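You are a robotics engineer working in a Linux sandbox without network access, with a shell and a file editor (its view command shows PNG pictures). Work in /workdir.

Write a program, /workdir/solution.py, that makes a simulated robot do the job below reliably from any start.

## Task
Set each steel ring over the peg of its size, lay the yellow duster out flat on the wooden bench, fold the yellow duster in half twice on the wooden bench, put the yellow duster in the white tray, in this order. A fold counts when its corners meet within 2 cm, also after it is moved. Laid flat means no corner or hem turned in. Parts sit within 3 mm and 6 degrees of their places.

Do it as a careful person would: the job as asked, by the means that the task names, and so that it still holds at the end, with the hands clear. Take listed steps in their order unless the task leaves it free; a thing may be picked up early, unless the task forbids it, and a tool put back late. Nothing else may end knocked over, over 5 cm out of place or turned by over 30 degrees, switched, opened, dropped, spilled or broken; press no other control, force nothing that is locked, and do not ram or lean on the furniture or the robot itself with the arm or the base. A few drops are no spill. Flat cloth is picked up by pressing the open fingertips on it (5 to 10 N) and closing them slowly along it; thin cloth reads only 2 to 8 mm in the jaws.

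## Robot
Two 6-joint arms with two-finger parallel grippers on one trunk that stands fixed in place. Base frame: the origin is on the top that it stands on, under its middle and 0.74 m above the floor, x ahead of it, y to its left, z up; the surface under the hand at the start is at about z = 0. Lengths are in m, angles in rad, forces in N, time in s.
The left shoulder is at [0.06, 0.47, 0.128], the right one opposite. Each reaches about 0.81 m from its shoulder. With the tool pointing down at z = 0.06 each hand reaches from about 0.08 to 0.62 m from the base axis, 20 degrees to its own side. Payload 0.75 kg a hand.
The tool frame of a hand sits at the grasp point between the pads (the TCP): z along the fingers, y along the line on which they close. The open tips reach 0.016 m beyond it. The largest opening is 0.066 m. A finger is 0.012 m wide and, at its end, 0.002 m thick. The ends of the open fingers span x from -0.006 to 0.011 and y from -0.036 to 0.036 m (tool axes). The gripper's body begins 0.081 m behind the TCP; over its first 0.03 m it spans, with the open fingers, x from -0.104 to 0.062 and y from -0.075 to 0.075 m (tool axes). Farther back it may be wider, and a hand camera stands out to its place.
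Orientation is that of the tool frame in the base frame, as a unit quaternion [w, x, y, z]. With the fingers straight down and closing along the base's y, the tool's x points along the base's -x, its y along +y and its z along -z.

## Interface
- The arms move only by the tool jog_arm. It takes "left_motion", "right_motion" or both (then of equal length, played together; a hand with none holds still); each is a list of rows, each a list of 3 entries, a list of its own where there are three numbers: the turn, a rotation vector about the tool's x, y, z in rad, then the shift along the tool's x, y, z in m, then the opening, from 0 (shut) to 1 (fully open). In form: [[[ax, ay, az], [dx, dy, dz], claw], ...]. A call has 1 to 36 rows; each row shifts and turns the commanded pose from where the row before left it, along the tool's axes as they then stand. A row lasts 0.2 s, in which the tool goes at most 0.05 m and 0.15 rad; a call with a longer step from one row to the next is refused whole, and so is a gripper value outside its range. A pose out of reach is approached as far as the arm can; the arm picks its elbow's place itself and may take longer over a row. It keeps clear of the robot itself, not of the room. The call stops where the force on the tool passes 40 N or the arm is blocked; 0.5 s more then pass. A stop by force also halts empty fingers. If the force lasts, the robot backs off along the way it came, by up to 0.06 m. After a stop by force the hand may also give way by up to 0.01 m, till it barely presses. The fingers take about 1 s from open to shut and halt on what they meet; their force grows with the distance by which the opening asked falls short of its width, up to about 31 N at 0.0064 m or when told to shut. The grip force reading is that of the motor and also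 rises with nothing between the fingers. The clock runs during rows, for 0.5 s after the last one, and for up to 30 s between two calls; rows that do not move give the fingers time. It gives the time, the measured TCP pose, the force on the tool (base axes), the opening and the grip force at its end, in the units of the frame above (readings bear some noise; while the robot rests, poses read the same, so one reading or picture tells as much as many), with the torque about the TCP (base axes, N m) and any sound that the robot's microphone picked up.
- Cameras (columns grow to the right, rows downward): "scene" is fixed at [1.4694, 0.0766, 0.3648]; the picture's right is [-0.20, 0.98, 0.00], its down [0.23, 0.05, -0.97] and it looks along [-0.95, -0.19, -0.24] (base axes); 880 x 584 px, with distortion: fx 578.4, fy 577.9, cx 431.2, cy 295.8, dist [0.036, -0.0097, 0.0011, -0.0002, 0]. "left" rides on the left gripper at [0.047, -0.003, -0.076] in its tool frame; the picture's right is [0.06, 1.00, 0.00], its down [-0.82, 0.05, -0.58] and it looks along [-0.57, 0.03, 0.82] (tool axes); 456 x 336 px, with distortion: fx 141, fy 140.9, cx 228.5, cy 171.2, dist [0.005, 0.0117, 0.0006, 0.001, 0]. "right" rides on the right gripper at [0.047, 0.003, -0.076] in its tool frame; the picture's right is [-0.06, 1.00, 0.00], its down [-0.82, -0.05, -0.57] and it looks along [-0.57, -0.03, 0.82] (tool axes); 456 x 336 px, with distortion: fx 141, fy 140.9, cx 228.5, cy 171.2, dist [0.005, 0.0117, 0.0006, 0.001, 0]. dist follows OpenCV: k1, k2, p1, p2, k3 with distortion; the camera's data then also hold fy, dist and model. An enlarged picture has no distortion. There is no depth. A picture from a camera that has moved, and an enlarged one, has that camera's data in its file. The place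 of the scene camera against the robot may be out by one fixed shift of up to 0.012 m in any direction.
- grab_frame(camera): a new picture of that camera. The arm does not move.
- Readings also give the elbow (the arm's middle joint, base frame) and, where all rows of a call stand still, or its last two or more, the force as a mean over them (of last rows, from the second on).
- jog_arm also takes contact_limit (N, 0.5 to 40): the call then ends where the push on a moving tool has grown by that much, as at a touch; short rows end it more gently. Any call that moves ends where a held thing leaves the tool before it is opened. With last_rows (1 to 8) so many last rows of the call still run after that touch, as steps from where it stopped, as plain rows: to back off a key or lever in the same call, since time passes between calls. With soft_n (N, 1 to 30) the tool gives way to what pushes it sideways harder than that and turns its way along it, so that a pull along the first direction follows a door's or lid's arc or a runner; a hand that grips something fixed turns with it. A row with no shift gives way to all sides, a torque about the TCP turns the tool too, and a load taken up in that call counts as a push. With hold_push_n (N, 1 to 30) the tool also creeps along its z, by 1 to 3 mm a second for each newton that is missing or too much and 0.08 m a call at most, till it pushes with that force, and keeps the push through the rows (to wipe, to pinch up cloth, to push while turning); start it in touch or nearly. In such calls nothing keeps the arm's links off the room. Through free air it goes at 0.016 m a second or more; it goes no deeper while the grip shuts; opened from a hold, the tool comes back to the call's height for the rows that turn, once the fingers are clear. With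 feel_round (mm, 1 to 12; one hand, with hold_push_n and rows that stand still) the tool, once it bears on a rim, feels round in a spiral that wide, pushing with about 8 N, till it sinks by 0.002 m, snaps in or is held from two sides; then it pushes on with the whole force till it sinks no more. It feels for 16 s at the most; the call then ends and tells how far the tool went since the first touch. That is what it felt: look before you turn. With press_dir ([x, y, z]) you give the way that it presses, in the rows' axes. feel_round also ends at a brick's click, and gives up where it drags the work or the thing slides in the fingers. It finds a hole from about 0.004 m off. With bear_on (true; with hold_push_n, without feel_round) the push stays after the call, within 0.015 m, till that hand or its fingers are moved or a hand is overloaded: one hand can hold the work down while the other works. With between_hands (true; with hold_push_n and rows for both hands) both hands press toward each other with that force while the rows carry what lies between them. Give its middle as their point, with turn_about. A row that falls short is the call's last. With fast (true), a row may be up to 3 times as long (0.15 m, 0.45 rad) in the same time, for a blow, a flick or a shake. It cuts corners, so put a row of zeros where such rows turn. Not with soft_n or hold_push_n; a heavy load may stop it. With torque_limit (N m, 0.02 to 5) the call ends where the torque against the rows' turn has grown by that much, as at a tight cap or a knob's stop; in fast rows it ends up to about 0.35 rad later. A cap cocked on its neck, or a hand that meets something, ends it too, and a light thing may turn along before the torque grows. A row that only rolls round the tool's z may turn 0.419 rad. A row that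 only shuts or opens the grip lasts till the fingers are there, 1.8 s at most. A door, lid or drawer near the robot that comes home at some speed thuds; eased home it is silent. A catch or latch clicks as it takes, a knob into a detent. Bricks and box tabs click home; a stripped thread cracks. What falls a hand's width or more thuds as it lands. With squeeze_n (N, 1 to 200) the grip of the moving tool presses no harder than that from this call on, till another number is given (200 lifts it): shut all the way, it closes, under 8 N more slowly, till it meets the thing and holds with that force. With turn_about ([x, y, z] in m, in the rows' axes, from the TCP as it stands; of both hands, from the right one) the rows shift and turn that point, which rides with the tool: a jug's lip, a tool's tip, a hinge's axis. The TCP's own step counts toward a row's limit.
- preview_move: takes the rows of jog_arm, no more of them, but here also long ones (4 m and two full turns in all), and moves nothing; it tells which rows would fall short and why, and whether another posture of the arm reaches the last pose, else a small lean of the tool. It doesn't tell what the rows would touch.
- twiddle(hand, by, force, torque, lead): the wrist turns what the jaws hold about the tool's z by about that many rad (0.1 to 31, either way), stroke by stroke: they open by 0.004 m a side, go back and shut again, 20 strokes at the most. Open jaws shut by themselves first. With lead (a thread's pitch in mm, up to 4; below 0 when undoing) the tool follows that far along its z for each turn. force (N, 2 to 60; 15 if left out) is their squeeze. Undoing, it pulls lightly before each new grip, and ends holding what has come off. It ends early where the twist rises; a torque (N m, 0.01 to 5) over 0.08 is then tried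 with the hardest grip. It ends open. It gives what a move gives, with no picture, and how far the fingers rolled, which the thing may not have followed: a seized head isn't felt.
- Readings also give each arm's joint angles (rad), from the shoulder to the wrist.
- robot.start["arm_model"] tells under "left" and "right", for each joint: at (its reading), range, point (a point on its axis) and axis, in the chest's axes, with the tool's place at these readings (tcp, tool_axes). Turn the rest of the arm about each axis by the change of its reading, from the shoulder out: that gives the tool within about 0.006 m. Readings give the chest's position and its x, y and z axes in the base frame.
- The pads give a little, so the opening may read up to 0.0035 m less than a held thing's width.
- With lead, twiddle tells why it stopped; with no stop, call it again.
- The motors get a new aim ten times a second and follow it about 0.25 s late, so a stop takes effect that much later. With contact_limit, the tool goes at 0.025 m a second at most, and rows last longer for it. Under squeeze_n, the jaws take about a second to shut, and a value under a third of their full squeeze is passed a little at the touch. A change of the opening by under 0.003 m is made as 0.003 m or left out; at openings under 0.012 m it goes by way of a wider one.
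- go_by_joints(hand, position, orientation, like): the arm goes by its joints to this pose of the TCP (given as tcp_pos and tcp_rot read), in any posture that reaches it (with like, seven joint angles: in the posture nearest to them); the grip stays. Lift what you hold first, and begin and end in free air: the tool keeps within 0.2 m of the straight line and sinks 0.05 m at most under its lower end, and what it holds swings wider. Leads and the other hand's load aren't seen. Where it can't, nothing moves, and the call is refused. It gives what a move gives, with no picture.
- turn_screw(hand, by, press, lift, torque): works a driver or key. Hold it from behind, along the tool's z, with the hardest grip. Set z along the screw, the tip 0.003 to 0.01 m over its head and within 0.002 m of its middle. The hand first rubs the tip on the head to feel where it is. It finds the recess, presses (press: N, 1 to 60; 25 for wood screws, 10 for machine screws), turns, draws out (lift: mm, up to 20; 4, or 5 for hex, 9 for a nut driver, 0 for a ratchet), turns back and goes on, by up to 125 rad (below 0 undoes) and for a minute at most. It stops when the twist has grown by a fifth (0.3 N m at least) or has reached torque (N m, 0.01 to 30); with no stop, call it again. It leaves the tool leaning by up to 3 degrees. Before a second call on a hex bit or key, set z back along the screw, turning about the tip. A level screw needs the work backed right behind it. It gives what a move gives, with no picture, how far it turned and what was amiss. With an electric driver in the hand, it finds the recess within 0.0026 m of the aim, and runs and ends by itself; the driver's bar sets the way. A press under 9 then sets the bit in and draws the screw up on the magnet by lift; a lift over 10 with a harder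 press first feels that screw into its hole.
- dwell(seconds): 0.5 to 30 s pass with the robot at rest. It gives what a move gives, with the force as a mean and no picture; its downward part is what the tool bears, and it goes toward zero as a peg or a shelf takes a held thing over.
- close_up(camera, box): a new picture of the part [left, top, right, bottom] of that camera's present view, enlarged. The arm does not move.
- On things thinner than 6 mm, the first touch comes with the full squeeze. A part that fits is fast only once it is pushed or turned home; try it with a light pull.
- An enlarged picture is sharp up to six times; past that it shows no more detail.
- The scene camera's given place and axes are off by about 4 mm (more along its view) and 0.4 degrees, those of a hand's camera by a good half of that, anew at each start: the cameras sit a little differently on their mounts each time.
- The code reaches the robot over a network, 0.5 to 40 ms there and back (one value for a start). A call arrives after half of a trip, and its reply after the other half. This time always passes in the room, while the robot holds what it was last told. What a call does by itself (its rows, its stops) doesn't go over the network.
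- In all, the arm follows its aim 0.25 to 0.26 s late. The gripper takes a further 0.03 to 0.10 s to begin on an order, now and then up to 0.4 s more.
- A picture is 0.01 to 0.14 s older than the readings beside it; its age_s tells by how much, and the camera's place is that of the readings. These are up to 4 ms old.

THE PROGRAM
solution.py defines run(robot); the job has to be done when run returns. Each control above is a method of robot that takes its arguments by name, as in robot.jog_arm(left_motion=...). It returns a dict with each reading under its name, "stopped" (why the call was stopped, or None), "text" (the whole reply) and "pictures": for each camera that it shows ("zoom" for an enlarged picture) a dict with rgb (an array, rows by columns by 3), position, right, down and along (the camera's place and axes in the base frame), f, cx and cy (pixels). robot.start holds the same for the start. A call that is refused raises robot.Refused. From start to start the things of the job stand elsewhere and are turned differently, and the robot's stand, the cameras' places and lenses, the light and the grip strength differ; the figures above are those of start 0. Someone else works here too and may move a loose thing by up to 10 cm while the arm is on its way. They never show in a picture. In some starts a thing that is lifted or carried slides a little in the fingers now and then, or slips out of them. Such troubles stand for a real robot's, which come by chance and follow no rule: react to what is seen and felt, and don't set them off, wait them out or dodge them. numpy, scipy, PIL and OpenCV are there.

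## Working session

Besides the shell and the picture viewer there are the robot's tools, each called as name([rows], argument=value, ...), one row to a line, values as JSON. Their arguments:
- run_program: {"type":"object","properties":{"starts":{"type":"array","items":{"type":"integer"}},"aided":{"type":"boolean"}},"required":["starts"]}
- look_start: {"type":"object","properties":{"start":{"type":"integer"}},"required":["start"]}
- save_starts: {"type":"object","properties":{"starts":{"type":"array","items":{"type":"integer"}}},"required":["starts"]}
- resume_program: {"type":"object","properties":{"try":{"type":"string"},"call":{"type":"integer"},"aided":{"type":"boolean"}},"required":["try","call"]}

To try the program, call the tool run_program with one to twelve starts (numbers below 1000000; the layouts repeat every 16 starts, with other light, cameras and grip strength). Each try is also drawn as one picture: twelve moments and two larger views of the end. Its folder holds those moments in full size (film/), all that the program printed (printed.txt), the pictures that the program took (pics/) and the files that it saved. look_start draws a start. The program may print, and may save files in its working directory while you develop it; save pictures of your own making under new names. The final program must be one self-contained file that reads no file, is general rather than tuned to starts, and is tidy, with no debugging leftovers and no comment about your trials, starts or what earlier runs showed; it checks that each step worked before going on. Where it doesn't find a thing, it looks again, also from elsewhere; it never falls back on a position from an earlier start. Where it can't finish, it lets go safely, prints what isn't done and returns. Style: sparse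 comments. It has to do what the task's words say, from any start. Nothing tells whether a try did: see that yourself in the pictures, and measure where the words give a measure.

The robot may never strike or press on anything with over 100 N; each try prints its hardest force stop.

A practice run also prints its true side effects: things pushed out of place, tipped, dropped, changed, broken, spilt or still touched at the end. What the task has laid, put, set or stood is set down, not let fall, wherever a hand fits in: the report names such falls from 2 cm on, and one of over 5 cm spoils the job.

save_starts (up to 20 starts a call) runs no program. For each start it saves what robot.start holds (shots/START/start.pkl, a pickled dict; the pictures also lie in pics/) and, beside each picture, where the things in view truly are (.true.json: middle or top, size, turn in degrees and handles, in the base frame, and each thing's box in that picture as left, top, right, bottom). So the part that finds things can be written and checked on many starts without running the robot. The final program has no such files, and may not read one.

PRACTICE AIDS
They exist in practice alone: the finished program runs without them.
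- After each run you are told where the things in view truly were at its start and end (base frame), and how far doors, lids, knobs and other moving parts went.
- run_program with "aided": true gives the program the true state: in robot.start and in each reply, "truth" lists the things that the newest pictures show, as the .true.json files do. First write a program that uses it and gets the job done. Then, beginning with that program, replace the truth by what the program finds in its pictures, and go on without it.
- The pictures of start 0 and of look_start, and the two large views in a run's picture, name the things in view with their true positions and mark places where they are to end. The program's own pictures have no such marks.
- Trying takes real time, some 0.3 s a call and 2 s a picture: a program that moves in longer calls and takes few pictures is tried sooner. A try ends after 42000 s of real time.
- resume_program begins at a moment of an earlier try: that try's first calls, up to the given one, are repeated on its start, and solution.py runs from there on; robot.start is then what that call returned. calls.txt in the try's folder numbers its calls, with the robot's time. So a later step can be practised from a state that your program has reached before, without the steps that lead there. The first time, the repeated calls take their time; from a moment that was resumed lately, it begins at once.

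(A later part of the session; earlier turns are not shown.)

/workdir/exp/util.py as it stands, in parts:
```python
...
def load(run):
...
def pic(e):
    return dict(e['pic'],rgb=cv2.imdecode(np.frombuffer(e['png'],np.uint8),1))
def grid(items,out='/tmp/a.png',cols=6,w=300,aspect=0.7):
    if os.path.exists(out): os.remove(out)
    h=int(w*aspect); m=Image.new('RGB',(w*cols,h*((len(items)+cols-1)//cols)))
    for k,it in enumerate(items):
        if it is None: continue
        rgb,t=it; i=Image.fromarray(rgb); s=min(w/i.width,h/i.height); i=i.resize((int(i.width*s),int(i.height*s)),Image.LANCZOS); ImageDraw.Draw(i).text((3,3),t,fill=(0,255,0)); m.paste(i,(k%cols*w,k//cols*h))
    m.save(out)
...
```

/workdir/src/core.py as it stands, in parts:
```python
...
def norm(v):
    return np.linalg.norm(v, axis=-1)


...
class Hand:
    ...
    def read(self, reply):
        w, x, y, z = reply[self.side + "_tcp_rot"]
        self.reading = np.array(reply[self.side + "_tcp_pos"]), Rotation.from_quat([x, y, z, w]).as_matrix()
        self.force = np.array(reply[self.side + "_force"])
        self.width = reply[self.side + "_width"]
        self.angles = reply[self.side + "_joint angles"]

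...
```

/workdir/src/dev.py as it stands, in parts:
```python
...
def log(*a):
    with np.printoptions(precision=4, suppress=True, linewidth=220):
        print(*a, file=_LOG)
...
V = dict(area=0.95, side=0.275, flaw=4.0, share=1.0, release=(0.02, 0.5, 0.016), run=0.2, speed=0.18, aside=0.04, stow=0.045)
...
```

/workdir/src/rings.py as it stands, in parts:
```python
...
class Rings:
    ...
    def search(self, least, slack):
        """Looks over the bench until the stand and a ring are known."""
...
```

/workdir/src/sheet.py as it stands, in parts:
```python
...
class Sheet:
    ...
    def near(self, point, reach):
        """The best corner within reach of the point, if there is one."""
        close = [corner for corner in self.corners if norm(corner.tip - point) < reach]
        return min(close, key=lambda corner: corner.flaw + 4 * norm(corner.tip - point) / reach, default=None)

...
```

```bash
cd /workdir; sed -n '485,512p' runs/022_start51/log.txt | cut -c1-520; echo; sed -n '1135,1152p' runs/022_start62/log.txt | cut -c1-420
```

```text
  pic 77 left take first
TIP take first left [180. 294.] moved [ 3. -1.] in -38 flaw 4.6 [0.6 0.4 0.6 3.  0.  0. ]
  [2270s t=345.9 #281] L [0.192, 0.285, 0.029, -2.235, 0.009, 0.05] e [-0.2, -0.3, 0.4][-5, -4, 0] F [0.4, -1.2, 2.3] w 35.6
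  [2278s t=346.7 #282] L [0.193, 0.285, 0.027, -2.235, 0.004, 0.04] e [-1.6, 0.5, -0.4][-7, -2, -2] F [-1.7, -0.9, 1.3] w 35.6
   ease [-1.3929  0.7896 -0.807  -2.0348  1.6161 -2.1204]
  [2290s t=347.6 #283] L [0.193, 0.285, 0.017, -2.235, 0.004, 0.04] e [-0.0, -1.2, 1.8][-7, -3, 3] F [-0.2, -0.7, 7.9] w 35.4
  [2321s t=349.7 #284] L [0.207, 0.274, 0.017, -2.235, 0.004, 0.04] e [-1.8, -2.6, 2.4][-8, 5, 7] F [-6.4, 1.8, 16.6] w 2.9
  [2333s t=350.9 #285] L [0.227, 0.259, 0.067, -2.235, 0.004, 0.04] e [-5.3, 4.7, -8.9][-5, -9, -30] F [-1.7, -1.0, -3.5] w 2.5
  pic 78 left up first
PINCH first left 36 off [ 0.2 -0.9  3.1] F 7.9 w 2.5 OK
   corners from tips [[52, -70, 9], [75, -15, -31], [-24, -99, -40], [62, 16, -8]]
  [2413s t=358.4 #287] L [0.25, 0.382, 0.057, -1.571, 0.4, -0.0] e [-0.9, -0.5, -0.2][0, -3, -3] F [0.0, -1.6, 3.3] w 2.5
  [2443s t=361.1 #288] R [0.235, 0.021, 0.251, 1.571, 0.15, -0.055] e [4.2, -1.8, -11.8][-10, -27, -10] F [-4.1, -11.9, -5.9] w 66.0
  pic 79 right trail
DUSTER trail open 0.18 top 0.053 own [[245, 253, 13], [280, 270, 1], [183, 222, 1], [290, 398, 14]] sides [ 41 108 206 152] diag [ 70 129]
  [2482s t=364.9 #290] R [0.214, 0.174, 0.101, 0.146, 0.168, 0.45] e [7.7, -4.2, -17.4][3, 5, -33] F [-0.2, -0.9, 0.9] w 66.0
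  pic 80 right take trail
TIP take trail right [212. 207.] moved [1. 0.] in 98 flaw 4.2 [0.3 0.9 0.  3.  0.  0. ]
TROUBLE the right hand does not reach [0.21 0.22 0.  ]
  [2498s t=366.4 #292] L [0.22, 0.238, 0.056, -1.571, -0.0, -0.0] e [9.3, 62.4, -5.1][37, 136, -27] F [2.5, -3.1, -1.0] w 2.5 left hand out of reach, approached as far as the arm can: row 4 (row 4: the arm would meet the other arm; short by 0.008 m and 0.017 rad) stopped in row 4 (right hand): the force on the tool passed its limit at 86 N (the readings are from after the stop) (hand on the other arm); the commanded pose is now the measured one
  [2512s t=367.9 #293] L [0.229, 0.3, 0.051, -1.533, 0.135, -0.027] e [-0.5, -0.3, 0.2][0, 3, 0] F [3.3, -3.6, -1.1] w 30.6
  [2521s t=369.0 #294] L [0.229, 0.3, 0.095, -1.533, 0.135, -0.027] e [-3.6, 3.3, -4.4][-4, -7, -7] F [0.1, 0.7, -3.5] w 30.6
  [2524s t=369.8 #295] R [0.214, 0.174, 0.118, 0.146, 0.168, 0.45] e [9.0, -7.3, -24.7][6, 4, -52] F [-2.0, -9.1, -2.1] w 66.0
  [2533s t=373.1 #296] R [0.3, -0.33, 0.23, 0.528, -0.0, -0.0] e [6.2, -0.0, 0.7][-1, -7, -17] F [5.4, 4.2, 2.4] w 66.0
  [2539s t=375.8 #297] L [0.263, 0.29, 0.415, -1.571, 0.084, 0.086] e [-1.3, 5.6, -2.1][7, 3, -1] F [-3.0, 3.1, -7.3] w 65.5
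  [2541s t=376.6 #298] L [0.263, 0.29, 0.415, -1.571, 0.084, 0.086] e [1.6, 1.8, -4.7][4, -10, -13] F [-2.4, 4.6, -5.9] w 65.5 R [0.3, -0.33, 0.23, 0.528, -0.0, -0.0] e [5.9, -0.4, 0.5][-4, -7, -17] F [4.0, 2.6, 1.9] w 66.0
  pic 81 left over0
SHEET t=377 folds 0 area 0.170 True box [110. 214.] sides [ 99. 214. 109. 178.] flaws [3.8, 9.0, 9.0, 6.8] all [(216, 166, 3.8), (242, 153, 3.6), (316, 307, 2.5), (252, 368, 6.3), (209, 344, 6.8)]

  [6137s t=856.4 #713] L [0.203, 0.279, 0.013, -2.004, -0.004, 0.026] e [2.8, 0.7, 6.1][-1, 2, 14] F [-6.0, 4.2, 14.3] w 6.7
  [6149s t=857.5 #714] L [0.226, 0.268, 0.063, -2.004, -0.004, 0.026] e [-0.1, 5.9, -3.8][4, -12, -12] F [-0.6, 0.0, -5.0] w 2.7
  pic 240 left up first
PINCH first left 36 off [ 1.4 -1.2  3.3] F 7.9 w 2.7 OK
   corners from tips [[69, -59, -30], [1, -122, -33], [69, -143, -38], [59, 31, -29]]
  [6209s t=865.0 #716] L [0.25, 0.382, 0.057, -1.571, 0.4, -0.0] e [4.3, -0.3, 4.3][1, 7, 11] F [0.7, -0.6, 3.6] w 2.7
  [6238s t=867.7 #717] R [0.24, 0.021, 0.251, 1.571, 0.15, -0.057] e [0.1, -4.7, -11.5][-9, -39, -9] F [-4.4, -11.6, -5.8] w 66.0
  pic 241 right trail
DUSTER trail open 0.28 top 0.055 own [[318, 266, 4], [217, 168, 10], [265, 162, 8], [289, 384, 13]] sides [141  48 223 122] diag [117 228]
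  [6288s t=872.1 #719] R [0.221, 0.13, 0.105, -0.309, -0.023, 0.319] e [2.1, -5.9, -11.8][6, 19, -23] F [0.7, 1.9, 2.9] w 66.0
  pic 242 right take trail
TIP take trail right [210. 155.] moved [-1.  1.] in 69 flaw 4.3 [1.2 0.7 0.  2.4 0.  0. ]
TROUBLE the right hand does not reach [0.21 0.17 0.  ]
  [6304s t=873.8 #721] L [0.222, 0.236, 0.056, -1.571, -0.0, -0.0] e [21.3, 35.1, -3.5][107, -32, -7] F [3.2, -0.2, 0.3] w 2.7 stopped in row 4 (left hand): the force on the tool passed its limit at 40 N (the readings are from after the stop) (hand on the other arm); the commanded pose is now the measured one
  [6312s t=875.0 #722] L [0.243, 0.271, 0.052, -1.464, -0.032, -0.007] e [-0.3, -0.1, -0.1][3, 3, 0] F [1.8, -0.1, 1.2] w 29.7
  [6319s t=876.1 #723] L [0.243, 0.271, 0.095, -1.464, -0.032, -0.007] e [-6.8, 10.0, -14.7][-4, -47, -23] F [1.6, -0.1, -15.7] w 29.7
  [6327s t=879.2 #724] R [0.3, -0.33, 0.23, 0.528, -0.0, -0.0] e [8.7, -9.7, 12.7][-24, -30, -49] F [4.3, 3.2, 2.5] w 66.0
  [6333s t=881.9 #725] L [0.266, 0.288, 0.415, -1.571, 0.084, 0.086] e [-4.6, 1.6, -1.2][-9, 4, -2] F [-4.7, 2.7, -7.7] w 65.8
```

```bash
cd /workdir; sed -n '606,632p' runs/022_start57/log.txt | cut -c1-330; echo; sed -n '228,248p' runs/022_start56/log.txt | cut -c1-300
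```

```text
DOWN fold1 right [-0.  -4.8 -6.6] [ 0.6  2.8 -4.2] w 1.4
  pic 76 scene down fold1
DUSTER down fold1 open 0.49 top 0.047 own [[159, 56, 19], [166, 312, 36], [148, 331, 1], [138, 43, 7]] sides [257  44 288  27] diag [276 272]
  [1908s t=400.6 #361] L [0.153, 0.317, 0.03, -2.379, 0.0, 0.5] e [7.1, -1.0, 19.3][28, 4, -119] F [-0.7, 0.6, -0.9] w 13.7 R [0.151, 0.061, 0.055, 2.333, -0.0, -0.5] e [-0.8, -8.2, -24.4][-3, -26, 30] F [0.4, 5.2, -4.0] w 13.3
  [1917s t=401.5 #362] L [0.126, 0.346, 0.07, -2.379, 0.0, 0.5] e [27.1, -22.4, -21.1][28, 4, -119] F [3.5, -1.9, 1.2] w 13.7 R [0.122, 0.033, 0.095, 2.333, -0.0, -0.5] e [16.7, 8.2, -65.2][-4, -25, 30] F [1.6, 8.8, -2.3] w 13.3 left hand out of reach, approached as far as the arm can: row 2 (row 2: the arm would meet the robot'
  [1931s t=405.9 #363] L [0.207, 0.189, 0.36, -1.571, -0.0, 0.0] e [-0.2, 0.3, -3.4][-7, -14, -5] F [-3.0, 5.5, -7.1] w 65.9 R [0.3, -0.33, 0.23, 0.528, -0.0, -0.0] e [-4.5, -5.6, -4.4][8, -9, 30] F [-0.5, 0.0, -3.6] w 65.9
  [1934s t=406.6 #364] L [0.207, 0.189, 0.36, -1.571, -0.0, 0.0] e [-0.2, 0.3, -3.2][-7, -14, -5] F [-2.5, 6.1, -7.0] w 65.9 R [0.3, -0.33, 0.23, 0.528, -0.0, -0.0] e [-2.7, -3.4, -6.1][0, -15, 4] F [-3.7, -3.1, -3.8] w 65.9
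  [1937s t=407.4 #365] L [0.207, 0.189, 0.36, -1.571, -0.0, 0.0] e [0.3, -0.7, -3.5][-4, -9, 0] F [1.4, -2.2, 3.9] w 65.9 R [0.3, -0.33, 0.23, 0.528, -0.0, -0.0] e [-2.7, -3.1, -6.0][-2, -15, 2] F [-4.6, -3.1, -3.9] w 65.9
  pic 77 left over1
SHEET t=407 folds 1 area 0.508 True box [148. 301.] sides [145. 301. 135. 286.] flaws [2.9, 1.3, 1.3, 3.2] all [(134, 41, 2.9), (279, 29, 1.3), (281, 330, 1.3), (146, 327, 3.2)]
DUSTER sheet open 0.5 top 0.018 own [[143, 56, 18], [153, 315, 11], [148, 331, 1], [138, 43, 8]] sides [259  20 288  17] diag [276 272]
  pic 78 left zoom1 0
  pic 79 left zoom1 3
  pic 80 scene state1
  [1954s t=411.4 #370] L [0.184, 0.311, 0.18, -0.025, 0.0, 0.0] e [0.4, -0.2, -0.9][-9, -10, 8] F [3.2, -3.1, 2.9] w 65.9
  pic 81 left take fold2
TIP take fold2 left [146. 327.] moved [-0.  2.] in -52 flaw 3.7 [0.8 0.7 0.  2.1 0.  0. ]
  [1960s t=413.4 #372] L [0.216, 0.309, 0.032, -0.02, 0.005, -0.085] e [-0.1, -0.2, 0.7][0, 0, 4] F [0.0, -1.7, 2.5] w 47.9
  [1962s t=414.1 #373] L [0.216, 0.309, 0.029, -0.025, -0.0, -0.077] e [-0.5, 0.2, -0.3][-3, 2, -2] F [-0.2, -2.7, 2.7] w 47.9
   ease [-0.3398  0.3201 -0.9936 -2.554   1.8366 -6.0056]
  [1966s t=415.1 #374] L [0.216, 0.309, 0.016, -0.025, -0.0, -0.077] e [0.2, 0.0, 0.4][0, 2, 1] F [-0.2, -0.5, 6.3] w 47.9
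  [1972s t=415.8 #375] L [0.216, 0.309, 0.015, -0.025, -0.0, -0.077] e [0.2, 0.0, 1.4][0, 2, 1] F [-3.2, 1.0, 16.1] w 47.9
  [1987s t=417.2 #376] L [0.215, 0.285, 0.015, -0.025, -0.0, -0.077] e [1.1, 29.1, 0.2][8, -8, 27] F [-2.8, 8.6, 14.1] w 20.5 stopped in row 5 (left hand): the force on the tool passed its limit at 51 N (the readings are from after the stop); the commanded pose is now the measured one
  [2004s t=418.3 #377] L [0.216, 0.314, 0.015, -0.017, -0.008, -0.051] e [0.9, 1.5, 0.7][0, 2, 4] F [0.7, -1.8, 1.9] w 9.7
  [2017s t=419.4 #378] L [0.216, 0.289, 0.065, -0.017, -0.008, -0.051] e [-3.1, 7.3, -4.1][-1, -7, 16] F [-0.6, 1.3, -4.1] w 9.7
  pic 82 left up fold2
PINCH fold2 left 48 off [0.3 0.2 0.6] F 16.1 w 9.7 OK

  [446s t=109.9 #112] R [0.577, -0.286, 0.047, 0.328, 0.032, 0.019] e [1.5, -5.6, 0.8][-2, -2, -15] F [0.8, 1.1, 2.5] w 34.6
   sunk [ -0.2651   0.2685 -17.7067  -3.2942   1.8791   3.8872]
  [450s t=110.8 #113] R [0.577, -0.286, 0.047, 0.328, 0.032, 0.019] e [0.5, -6.1, -1.9][-4, -10, -18] F [-8.5, -2.8, -0.5] w 49.6
  [453s t=112.4 #114] R [0.572, -0.295, 0.119, 0.329, 0.2, 0.0] e [1.1, -1.5, -12.0][0, -29, -12] F [12.2, 4.3, 0.8] w 49.6
  pic 38 right placed16
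PLACED 16 score 0.95 off [-0.3  0.2] z 40.5 tilt 1.3 true [  0.7   1.  -10. ] 0
  [470s t=119.0 #116] R [0.731, -0.184, 0.134, 3.15, -0.832, -0.393] e [-3.3, 0.6, -12.1][-8, 30, 40] F [-13.5, -4.4, -2.3] w 65.6
  pic 39 right ring8
   ring 8 [ 0.6919 -0.1641  0.026 ] 2 0.94
   survey misses [0.3372 1.9887] 39
   survey misses [0.3333 1.9871] 39
GRASP right 8 [ 0.6906 -0.1645  0.017 ] tilt 0 swing 0 tool 30 err [ 1.6  9.5 -0. ] 0
  [479s t=121.7 #118] R [0.687, -0.162, 0.062, 0.446, 0.549, 0.011] e [-17.7, -50.9, 27.9][1894, -975, -252] F [-0.7, -1.6, -1.7] w 46.7 right hand out of reach, approached as far as the arm can: row 8 (row 8: the arm is stretched; short by 0.004 m and 0.07 rad)
  [492s t=125.8 #119] R [0.686, -0.167, 0.044, 0.451, 0.52, 0.0] e [3.1, 3.6, 29.1][7, 29, -1] F [7.1, 4.1, 8.6] w 46.7
   ease [ 3.1081  3.6239 29.1091  7.313  28.8865 -1.2155]
  [496s t=127.0 #120] R [0.685, -0.175, 0.012, 0.455, 0.484, -0.017] e [5.4, -0.3, 14.9][37, 5, -41] F [8.5, 4.7, -4.1] w 46.7 stopped in row 3 (right hand): the force on the tool passed its limit at 40 N (the readings are from after the stop); the commanded pose is now the measured one
  [499s t=128.0 #121] R [0.686, -0.167, 0.044, 0.451, 0.52, 0.0] e [3.2, -3.3, 6.6][5, 11, -15] F [17.0, 7.3, -1.2] w 46.7
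   ease [  3.1725  -3.253    6.5565   4.9644  11.2687 -14.8397]
  [501s t=128.9 #122] R [0.685, -0.168, 0.035, 0.457, 0.502, -0.003] e [2.0, -2.4, 13.8][11, 16, -12] F [8.6, 4.3, -0.2] w 46.7
  [503s t=129.7 #123] R [0.684, -0.164, 0.03, 0.44, 0.504, 0.012] e [2.0, -3.6, 13.1][9, 17, -13] F [1.2, 0.9, -0.5] w 46.7
   ease [ 0.0036 -1.2133 -0.7909 -2.4653  1.2131 -0.5823]
```

```bash
cd /workdir; cat > exp/folds.py <<'EOF'
import sys,re,ast,numpy as np
np.set_printoptions(precision=0,suppress=True,linewidth=220)
def own(l): return np.array(ast.literal_eval(re.search(r'own (\[\[.*?\]\])',l).group(1)))
for run in sys.argv[1:]:
    L=open(run+'/log.txt').read().split('\n'); V=None; last=None
    for i,l in enumerate(L):
        if l.startswith('V '): V=ast.literal_eval(l[2:])
        if l.startswith('DUSTER sheet'): last=own(l); lo=l.split()[3]
        if l.startswith('DUSTER down fold1'):
            d=own(l); nxt=next((m for m in L[i:] if m.startswith('DUSTER sheet')),None)
            if nxt is None: continue
            a=own(nxt)
            far=np.argsort(-last[:,0])[:2]; near=np.argsort(last[:,0])[:2]
            far=far[np.argsort(-last[far,1])]; near=near[np.argsort(-last[near,1])]
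            W=[m for m in L[max(0,i-60):i] if m.startswith('PINCH fold1')]
            D=[m for m in L[i-4:i] if m.startswith('DOWN')]
            print(run.split('start')[-1],V['release'],'open',lo,'w',[m.split()[-2] for m in W][-2:],[m.split('[')[1].split(']')[0] for m in D])
            for k,s in enumerate('LR'):
                print('   ',s,'target0',last[near[k]],'moved by down',d[near[k]]-last[near[k]],'after',a[near[k]]-d[near[k]],'| held-target down',d[far[k]]-d[near[k]],'after',a[far[k]]-a[near[k]], 'tz',a[near[k]][2])
EOF
python3 exp/folds.py runs/022_start*
```

```text
48 (0.012, 0, 0.012) open 0.99 w ['1.7', '1.7'] ['0.8 0.8 0. ', '-0.  -0.2  0. ']
    L target0 [139 229   6] moved by down [12  4  0] after [ 1 -6  1] | held-target down [ 21 -16  28] after [-10   2   7] tz 7
    R target0 [142 -53  16] moved by down [-2  6  1] after [-22 -11  -9] | held-target down [14 13  1] after [11  7 -5] tz 8
48 (0.012, 0, 0.012) open 0.98 w ['2.0', '1.7'] ['-0.7  0.4  0.1', '0.4 0.4 0.1']
    L target0 [152 228  12] moved by down [ 3  4 -6] after [ -2 -12  -1] | held-target down [ 13 -22  19] after [-3 -9  2] tz 5
    R target0 [153 -55  11] moved by down [4 2 0] after [-19 -15  -1] | held-target down [20 18 22] after [-10   0   3] tz 10
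51 (0.02, 0.5, 0.016) open 0.93 w ['1.8', '1.6'] ['-0.7 -1.4  2.9', ' 0.3  0.1 -0.1']
    L target0 [147 230   1] moved by down [-6 -1  0] after [ 0 -4  0] | held-target down [ 25 -14  28] after [-10 -27  13] tz 1
    R target0 [150 -50  12] moved by down [6 3 0] after [-9 -6 -4] | held-target down [ 5 12 22] after [-24  -8   1] tz 8
54 (0.02, 0, 0.008) open 0.93 w ['1.8', '1.8'] ['-0.  -0.6 -0.4', ' 0.4  0.3 -0.4']
    L target0 [153 221   4] moved by down [14  2  0] after [-12  -4  -3] | held-target down [ 23 -25  18] after [-21  -4  13] tz 1
    R target0 [144 -61  12] moved by down [-8  7  0] after [-20 -16 -11] | held-target down [17 29  9] after [17 14 10] tz 1
54 (0.02, 0, 0.008) open 0.98 w ['0.0', '1.7'] ['-1.3  0.4 -0.2', '-0.4  0.4 -0.5']
    L target0 [121 201   1] moved by down [-4  4  0] after [-3 -7  0] | held-target down [ 25 -23  29] after [ 7  2 10] tz 1
    R target0 [124 -80  10] moved by down [16  6  0] after [-15 -13   0] | held-target down [13 30 10] after [-17   6  -4] tz 10
56 (0.012, 0, 0.012) open 0.96 w ['2.2', '1.9'] ['-0.9 -0.3  0.1', '-0.7  0.4 -0.4']
    L target0 [148 233   1] moved by down [8 1 0] after [  0 -12   0] | held-target down [ 19 -21  12] after [  8 -13  14] tz 1
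    R target0 [160 -44  11] moved by down [ 4 -4  0] after [-18 -17   0] | held-target down [24 15 24] after [ 1 -6  4] tz 11
56 (0.02, 0.5, 0.016) open 0.98 w ['2.2', '1.6'] ['-0.2  0.4  3.6', '-1.5 -4.3  0.3']
    L target0 [149 225   1] moved by down [0 0 0] after [0 0 0] | held-target down [  7 -29  23] after [  0 -19  11] tz 1
    R target0 [160 -48  12] moved by down [ 6  2 -1] after [-1  0 -1] | held-target down [-12  18  25] after [-36 -11   1] tz 10
57 (0.02, 0.5, 0.016) open 0.99 w ['1.4', '1.4'] [' 3.8 -0.8 15.7', '-0.  -4.8 -6.6']
    L target0 [144 327   1] moved by down [4 4 0] after [0 0 0] | held-target down [ 18 -19  35] after [  5 -16  10] tz 1
    R target0 [135  40   7] moved by down [3 3 0] after [0 0 1] | held-target down [21 13 12] after [ 5 13 10] tz 8
57 (0.02, 0.5, 0.016) open 0.97 w ['1.8', '1.8'] [' 2.   1.3 13.3', ' 1.  -4.7 -3.9']
    L target0 [151 330  11] moved by down [16 -2  0] after [0 0 0] | held-target down [  3 -18  39] after [ 48 -17  10] tz 11
    R target0 [139  50  18] moved by down [-13   3   0] after [0 0 0] | held-target down [18 29 -2] after [26 28  8] tz 18
57 (0.02, 0.5, 0.016) open 0.99 w ['0.0', '1.8'] [' 3.9 -0.9 16.7', ' 0.7 -4.3 -7.3']
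    L target0 [146 334   1] moved by down [-6  7  0] after [0 0 0] | held-target down [ 25 -21  37] after [-13 -17  11] tz 1
    R target0 [139  51  20] moved by down [10  5  0] after [-5 -3 -3] | held-target down [21  8  2] after [11  5  4] tz 17
59 (0.02, 0, 0.008) open 0.96 w ['1.3', '1.9'] [' 0.4 -0.7 -0.3', '0.3 0.5 0. ']
    L target0 [147 221   7] moved by down [10 -2  0] after [-10 -11  -6] | held-target down [ 22 -23  23] after [-13   0   8] tz 1
    R target0 [134 -60   9] moved by down [-14   1  -1] after [-20 -15  -3] | held-target down [16 33 13] after [ 9 13 16] tz 5
59 (0.02, 0, 0.008) open 0.98 w ['1.8', '1.6'] [' 0.9 -0.4 -0. ', '-0.1 -0.7  0.2']
    L target0 [147 235   7] moved by down [ 2  4 -1] after [ -2 -11  -5] | held-target down [ 19 -30  34] after [ -5 -12   8] tz 1
    R target0 [141 -51   5] moved by down [ 2  3 -1] after [-14 -14  -3] | held-target down [23 16 38] after [-1 -3 11] tz 1
60 (0.012, 0, 0.012) open 0.98 w ['2.2', '2.2'] ['0.4 0.1 1.6', ' 2.3 -1.6  0.1']
    L target0 [149 228   1] moved by down [-1  0  0] after [  2 -16   0] | held-target down [ 17 -20  23] after [ -8 -19   9] tz 1
    R target0 [157 -58   5] moved by down [ 1  0 -4] after [-20 -18   0] | held-target down [21  9 13] after [-15   7  17] tz 1
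61 (0.02, 0.5, 0.016) open 0.98 w ['1.9', '1.6'] [' 0.1 -1.1  3.1', '-0.5 -3.5  0.9']
    L target0 [152 228   1] moved by down [3 0 0] after [-1 -1  0] | held-target down [ 11 -22  31] after [  2 -15  12] tz 1
    R target0 [155 -58   1] moved by down [ 4 -1  0] after [ 0 -1  0] | held-target down [18  5 41] after [ 1 -5  0] tz 1
62 (0.028, 0, 0.016) open 0.98 w ['1.8', '1.5'] [' 1.1 -1.9  1.6', ' 0.3 -0.1 -0.6']
    L target0 [149 222  12] moved by down [2 2 0] after [ 0  2 -2] | held-target down [ 24 -30  19] after [ -1 -18   8] tz 10
    R target0 [149 -59   1] moved by down [3 2 0] after [0 0 1] | held-target down [33 20 48] after [-9 -4  5] tz 2
62 (0.028, 0, 0.016) open 0.93 w ['1.8', '1.5'] [' 1.4 -1.9  0.9', '-1.   0.4 -0.3']
    L target0 [170 211  11] moved by down [8 7 0] after [ 1  0 -2] | held-target down [ 28 -14  18] after [-6 15  5] tz 9
    R target0 [144 -36  11] moved by down [-1  1 -2] after [  7 -15   1] | held-target down [24 30 21] after [ 3 20 15] tz 10
```

```bash
cd /workdir; python3 exp/util.py 4 480 '^(state0|down fold1|state1|down fold2|state2|down stow)' runs/022_start48 ; python3 - <<'EOF'
import sys; sys.path.insert(0,'/workdir/exp')
from util import *
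L=load('022_start48'); print([(e['n'],e['tag']) for e in L if e['cam']=='scene'])
EOF
```

```text
[(60, 'hang trail'), (64, 'hang apex'), (65, 'down apex'), (72, 'hang trail'), (76, 'hang apex'), (77, 'down apex'), (83, 'state0'), (92, 'down fold1'), (96, 'state1'), (103, 'down fold2'), (107, 'state2'), (113, 'hang trail'), (117, 'hang apex'), (118, 'down apex'), (124, 'hang pair'), (125, 'down pair'), (131, 'hang pair'), (132, 'down pair'), (138, 'state0'), (147, 'down fold1'), (151, 'state1'), (158, 'down fold2'), (161, 'state2'), (165, 'down stow'), (171, 'state2'), (180, 'hang trail'), (184, 'hang apex'), (185, 'down apex'), (192, 'hang trail'), (196, 'hang apex'), (197, 'down apex'), (203, 'state0'), (208, 'hang pair'), (209, 'down pair'), (215, 'state0'), (220, 'hang pair'), (221, 'down pair'), (227, 'state0')]
```

View /tmp/a.png

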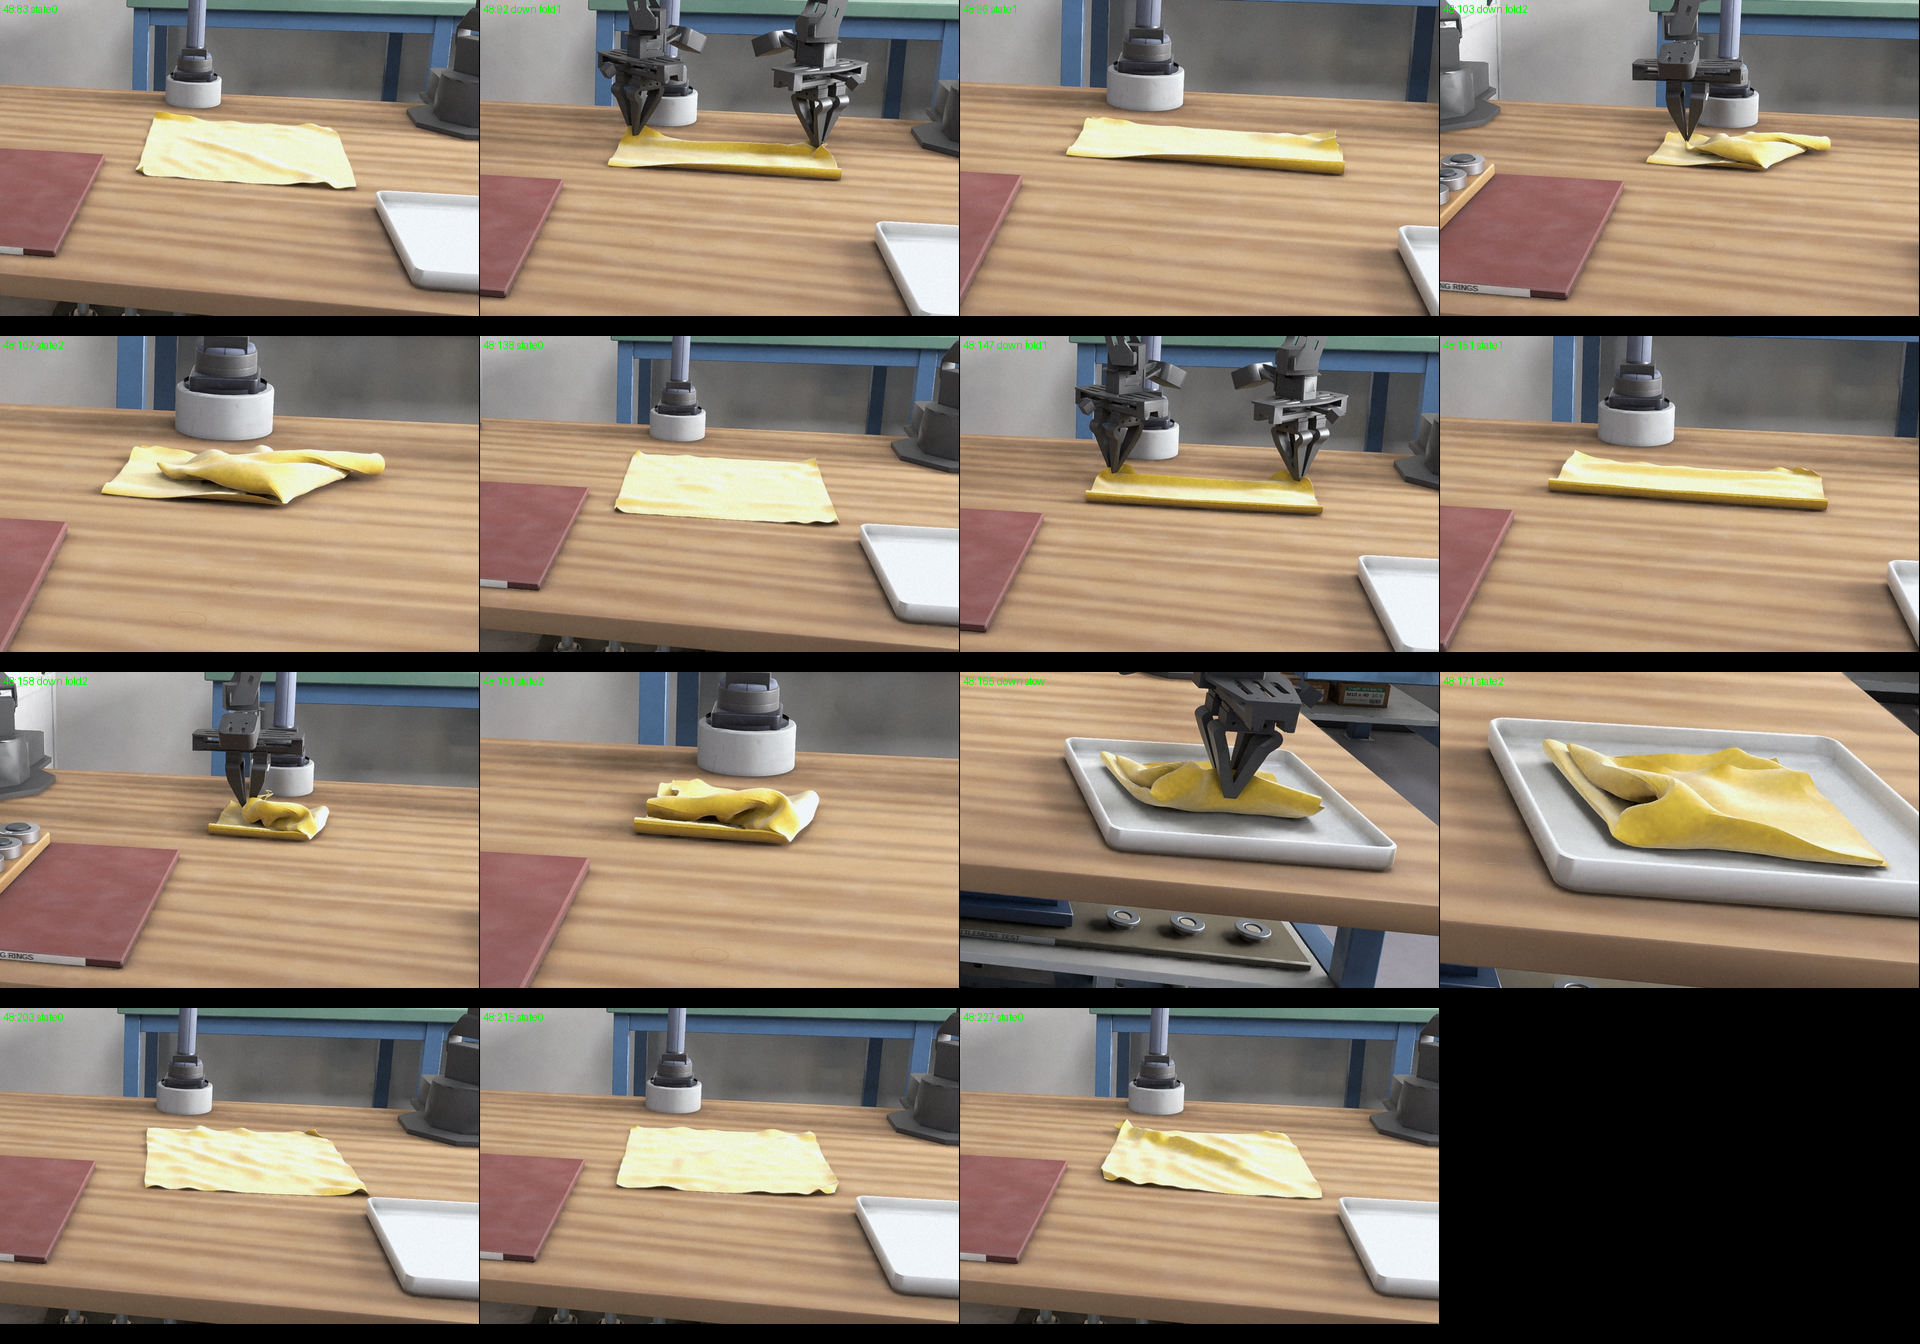

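```bash
cd /workdir; python3 - <<'EOF'
import sys; sys.path.insert(0,'/workdir/exp')
from util import *
import glob,itertools
items=[]
for r in sorted(glob.glob('runs/022_start*')):
    L=load(r.split('/')[-1]); s=r.split('start')[-1]
    for i,e in enumerate(L):
        if e['tag']=='down fold2':
            def crop(e,f=.62):
                im=pic(e)['rgb']; h,w=im.shape[:2]; return im[int(h*(1-f)/2):int(h*(1+f)/2),int(w*(1-f)/2):int(w*(1+f)/2)]
            up=[x for x in L[max(0,i-8):i] if x['tag']=='up fold2'][-1]
            nx=[x for x in L[i:i+7] if x['tag']=='state2']
            sp=''
            if nx:
                c=np.array([t for t in nx[0]['truth'] if 'duster' in t['name']][0]['own_corners']); sp=int(1000*max(np.linalg.norm(a-b) for a,b in itertools.combinations(c,2)))
            items+=[(pic(up)['rgb'],f"{s}:{up['n']} w {up['read']['left_width']*1000:.1f}"),(crop(nx[0]) if nx else crop(e),f'{s} {sp}')]
grid(items,cols=8,w=245)
EOF
```

```text
(no output)
```

View /tmp/a.png

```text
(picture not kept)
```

```bash
cd /workdir; cat exp/stows.py exp/res.py | head -120; python3 - <<'EOF'
import sys; sys.path.insert(0,'/workdir/exp')
from util import *
L=load('022_start48'); e=L[151]; print([t for t in e['truth'] if 'duster' in t['name']]); e=L[171]; print([t for t in e['truth'] if 'duster' in t['name'] or 'tray' in t['name']])
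EOF
```

```text
def spread_of():
    c = np.array(dev_truth('yellow duster')['own_corners']); return norm(c[:, None] - c).max()
def stow_top(D, corners, spot, diagonal=False, opening=JAW, push=8.0):
    """both fingers on top"""
    hand, body = D.body.left, D.body
    tips = np.array([c.tip for c in corners]); way = unit(tips[3] + tips[2] - tips[0] - tips[1])
    if diagonal == 1: way = corners[3].inward
    if diagonal == 2: way = np.cross(UP, way)
    point = tips.mean(0) if diagonal != 1 else corners[3].tip + 0.055 * way
    yaw = across(hand, Corner(point, [way, way]), level(hand.bearing(point)))
    D.gather(hand, point, yaw, opening, push); dev_scene(body, hand.tips, 5, 'hang'); dev_cloth('hang')
    goal = spot + point - tips.mean(0)
    D.follow([{hand: tips_at(hand, at(p, z), yaw, loose=False)} for p, z in ((point, 0.11), (goal, 0.11), (goal, 0.03))], speed=0.14)
    pose = tips_at(hand, at(goal, 0.008 + D.floor[hand]), yaw, loose=False)
    D.follow([{hand: moved(pose, (hand.aim - hand.now)[:3])}], speed=0.06); dev_down(body, {hand: pose})
    body.play({hand: [(hand.aim, g) for g in np.linspace(hand.width / JAW, 1, 9)[1:]]})
    body.shift(hand, 0.05 * UP, speed=0.1)
def stow_side(D, corners, spot, k=0, opening=0.05, lean=0.5):
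    """k=0: nested fold side; k=3: hems; k=4: the corner"""
    hand, body = D.body.left, D.body
    if k == 4: corner, aside = corners[3], 0.0; forward = np.cross(UP, corner.inward)
    else: corner, aside = corners[k], 0.072; forward = unit(corners[k ^ 1].tip - corner.tip)
    seen = D.take({hand: corner}, {hand: forward}, opening, 4, aside)[hand].beside(forward, aside)
    u, start = seen.inward, hand.tips; L = 0.145 if k < 4 else 0.205; d = D.depth[hand]
    def P(p, z, lean): return {hand: over(hand, Corner(p, seen.edges), forward, 0.0, z, lean)}
    D.follow([P(start + 0.04 * u, 0.12, 0), P(start + 0.05 * u, L + 0.03, 0)], speed=0.14); dev_scene(body, hand.tips - 0.07 * UP, 4, 'hang'); dev_cloth('hang')
    end = spot - u * (L / 2 - d); h = L - d
    D.follow([P(end + (h + 0.02) * u, h + 0.035, lean), P(end + (h - 0.03) * u, h - 0.005, lean), P(end + 0.03 * u, 0.05, lean / 2)], speed=0.12)
    D.set_down({hand: Corner(spot - u * L / 2, seen.edges)}, {hand: forward}, 0.006)
def stow_trials(D, trials):
    for name, f, kw in trials:
        D.folds = 2; sheet = D.overview(); dev_sheet(D, sheet); log('SPREAD', round(spread_of() * 1000)); dev_scene(D.body, sheet.middle, 5, 'packet')
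        if f is None or spread_of() > 0.04 or dev_truth('yellow duster')['lies_open'] < 0.22: return
        DEV['step'] = name; log('STOW', name, kw); spot = np.array([0.3, D.lane + 0.08, 0.0])
        try: f(D, sheet.four(), spot, **kw); D.spot = spot
        except Trouble as t: log('TROUBLE', t); D.let_go()
END = ('end', None, {})

def records(path):
    out=[]
    with open(path,'rb') as f:
        while True:
            try: out.append(pickle.load(f))
            except Exception: return out
def resume_body(robot,run):
    """Body as it stood in that run at the time of robot.start."""
    now=robot.start; run=f'/workdir/runs/{run}_start{START}'
    robot.start=pickle.load(open(f'/workdir/shots/{START}/start.pkl','rb')); b=Body(robot); b.note(now); t=now['time']
    m=min(records(run+'/moves.pkl'),key=lambda m:abs(m['r']['time']-t)); P=records(run+'/log.pkl')
    for h in b.hands:
        h.sent=m['sent'][h.side]; h.grip=0. if h.width<.012 else h.width/JAW if h.width<.064 else 1.
        h.errors=min((e for e in P if e['cam']==h.side),key=lambda e:abs(e['t']-t))['errors'].copy()
    for e in P:
        if e['t']<=t+.01: dev_merge(e)
    DEV['t']=t; dev_note(b,now); DEV['n']=0
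    return b
[{'name': 'yellow duster', 'centre': [0.208, 0.071, 0.003], 'corners': [[0.128, -0.068, 0.013], [0.269, -0.082, 0.015], [0.284, 0.217, 0.015], [0.153, 0.22, 0.005]], 'top_z': 0.015, 'own_corners': [[0.153, 0.22, 0.005], [0.15, 0.211, 0.007], [0.128, -0.068, 0.013], [0.138, -0.068, 0.01]], 'lies_open': 0.49}]
[{'name': 'yellow duster', 'centre': [0.575, 0.361, 0.01], 'corners': [[0.495, 0.423, 0.01], [0.51, 0.278, 0.019], [0.64, 0.292, 0.012], [0.65, 0.43, 0.014]], 'top_z': 0.042, 'own_corners': [[0.521, 0.42, 0.015], [0.505, 0.421, 0.016], [0.495, 0.423, 0.01], [0.494, 0.413, 0.011]], 'lies_open': 0.26}, {'name': 'white tray', 'top': [0.584, 0.359, 0.003], 'size': [0.21, 0.21], 'yaw': 91.0}, {'name': 'duster tray', 'centre': [0.584, 0.359, 0.011], 'size': [0.22, 0.22, 0.022], 'yaw': 91.0, 'tilt': 0, 'foot_top_z': [0.0, 0.022]}]
```

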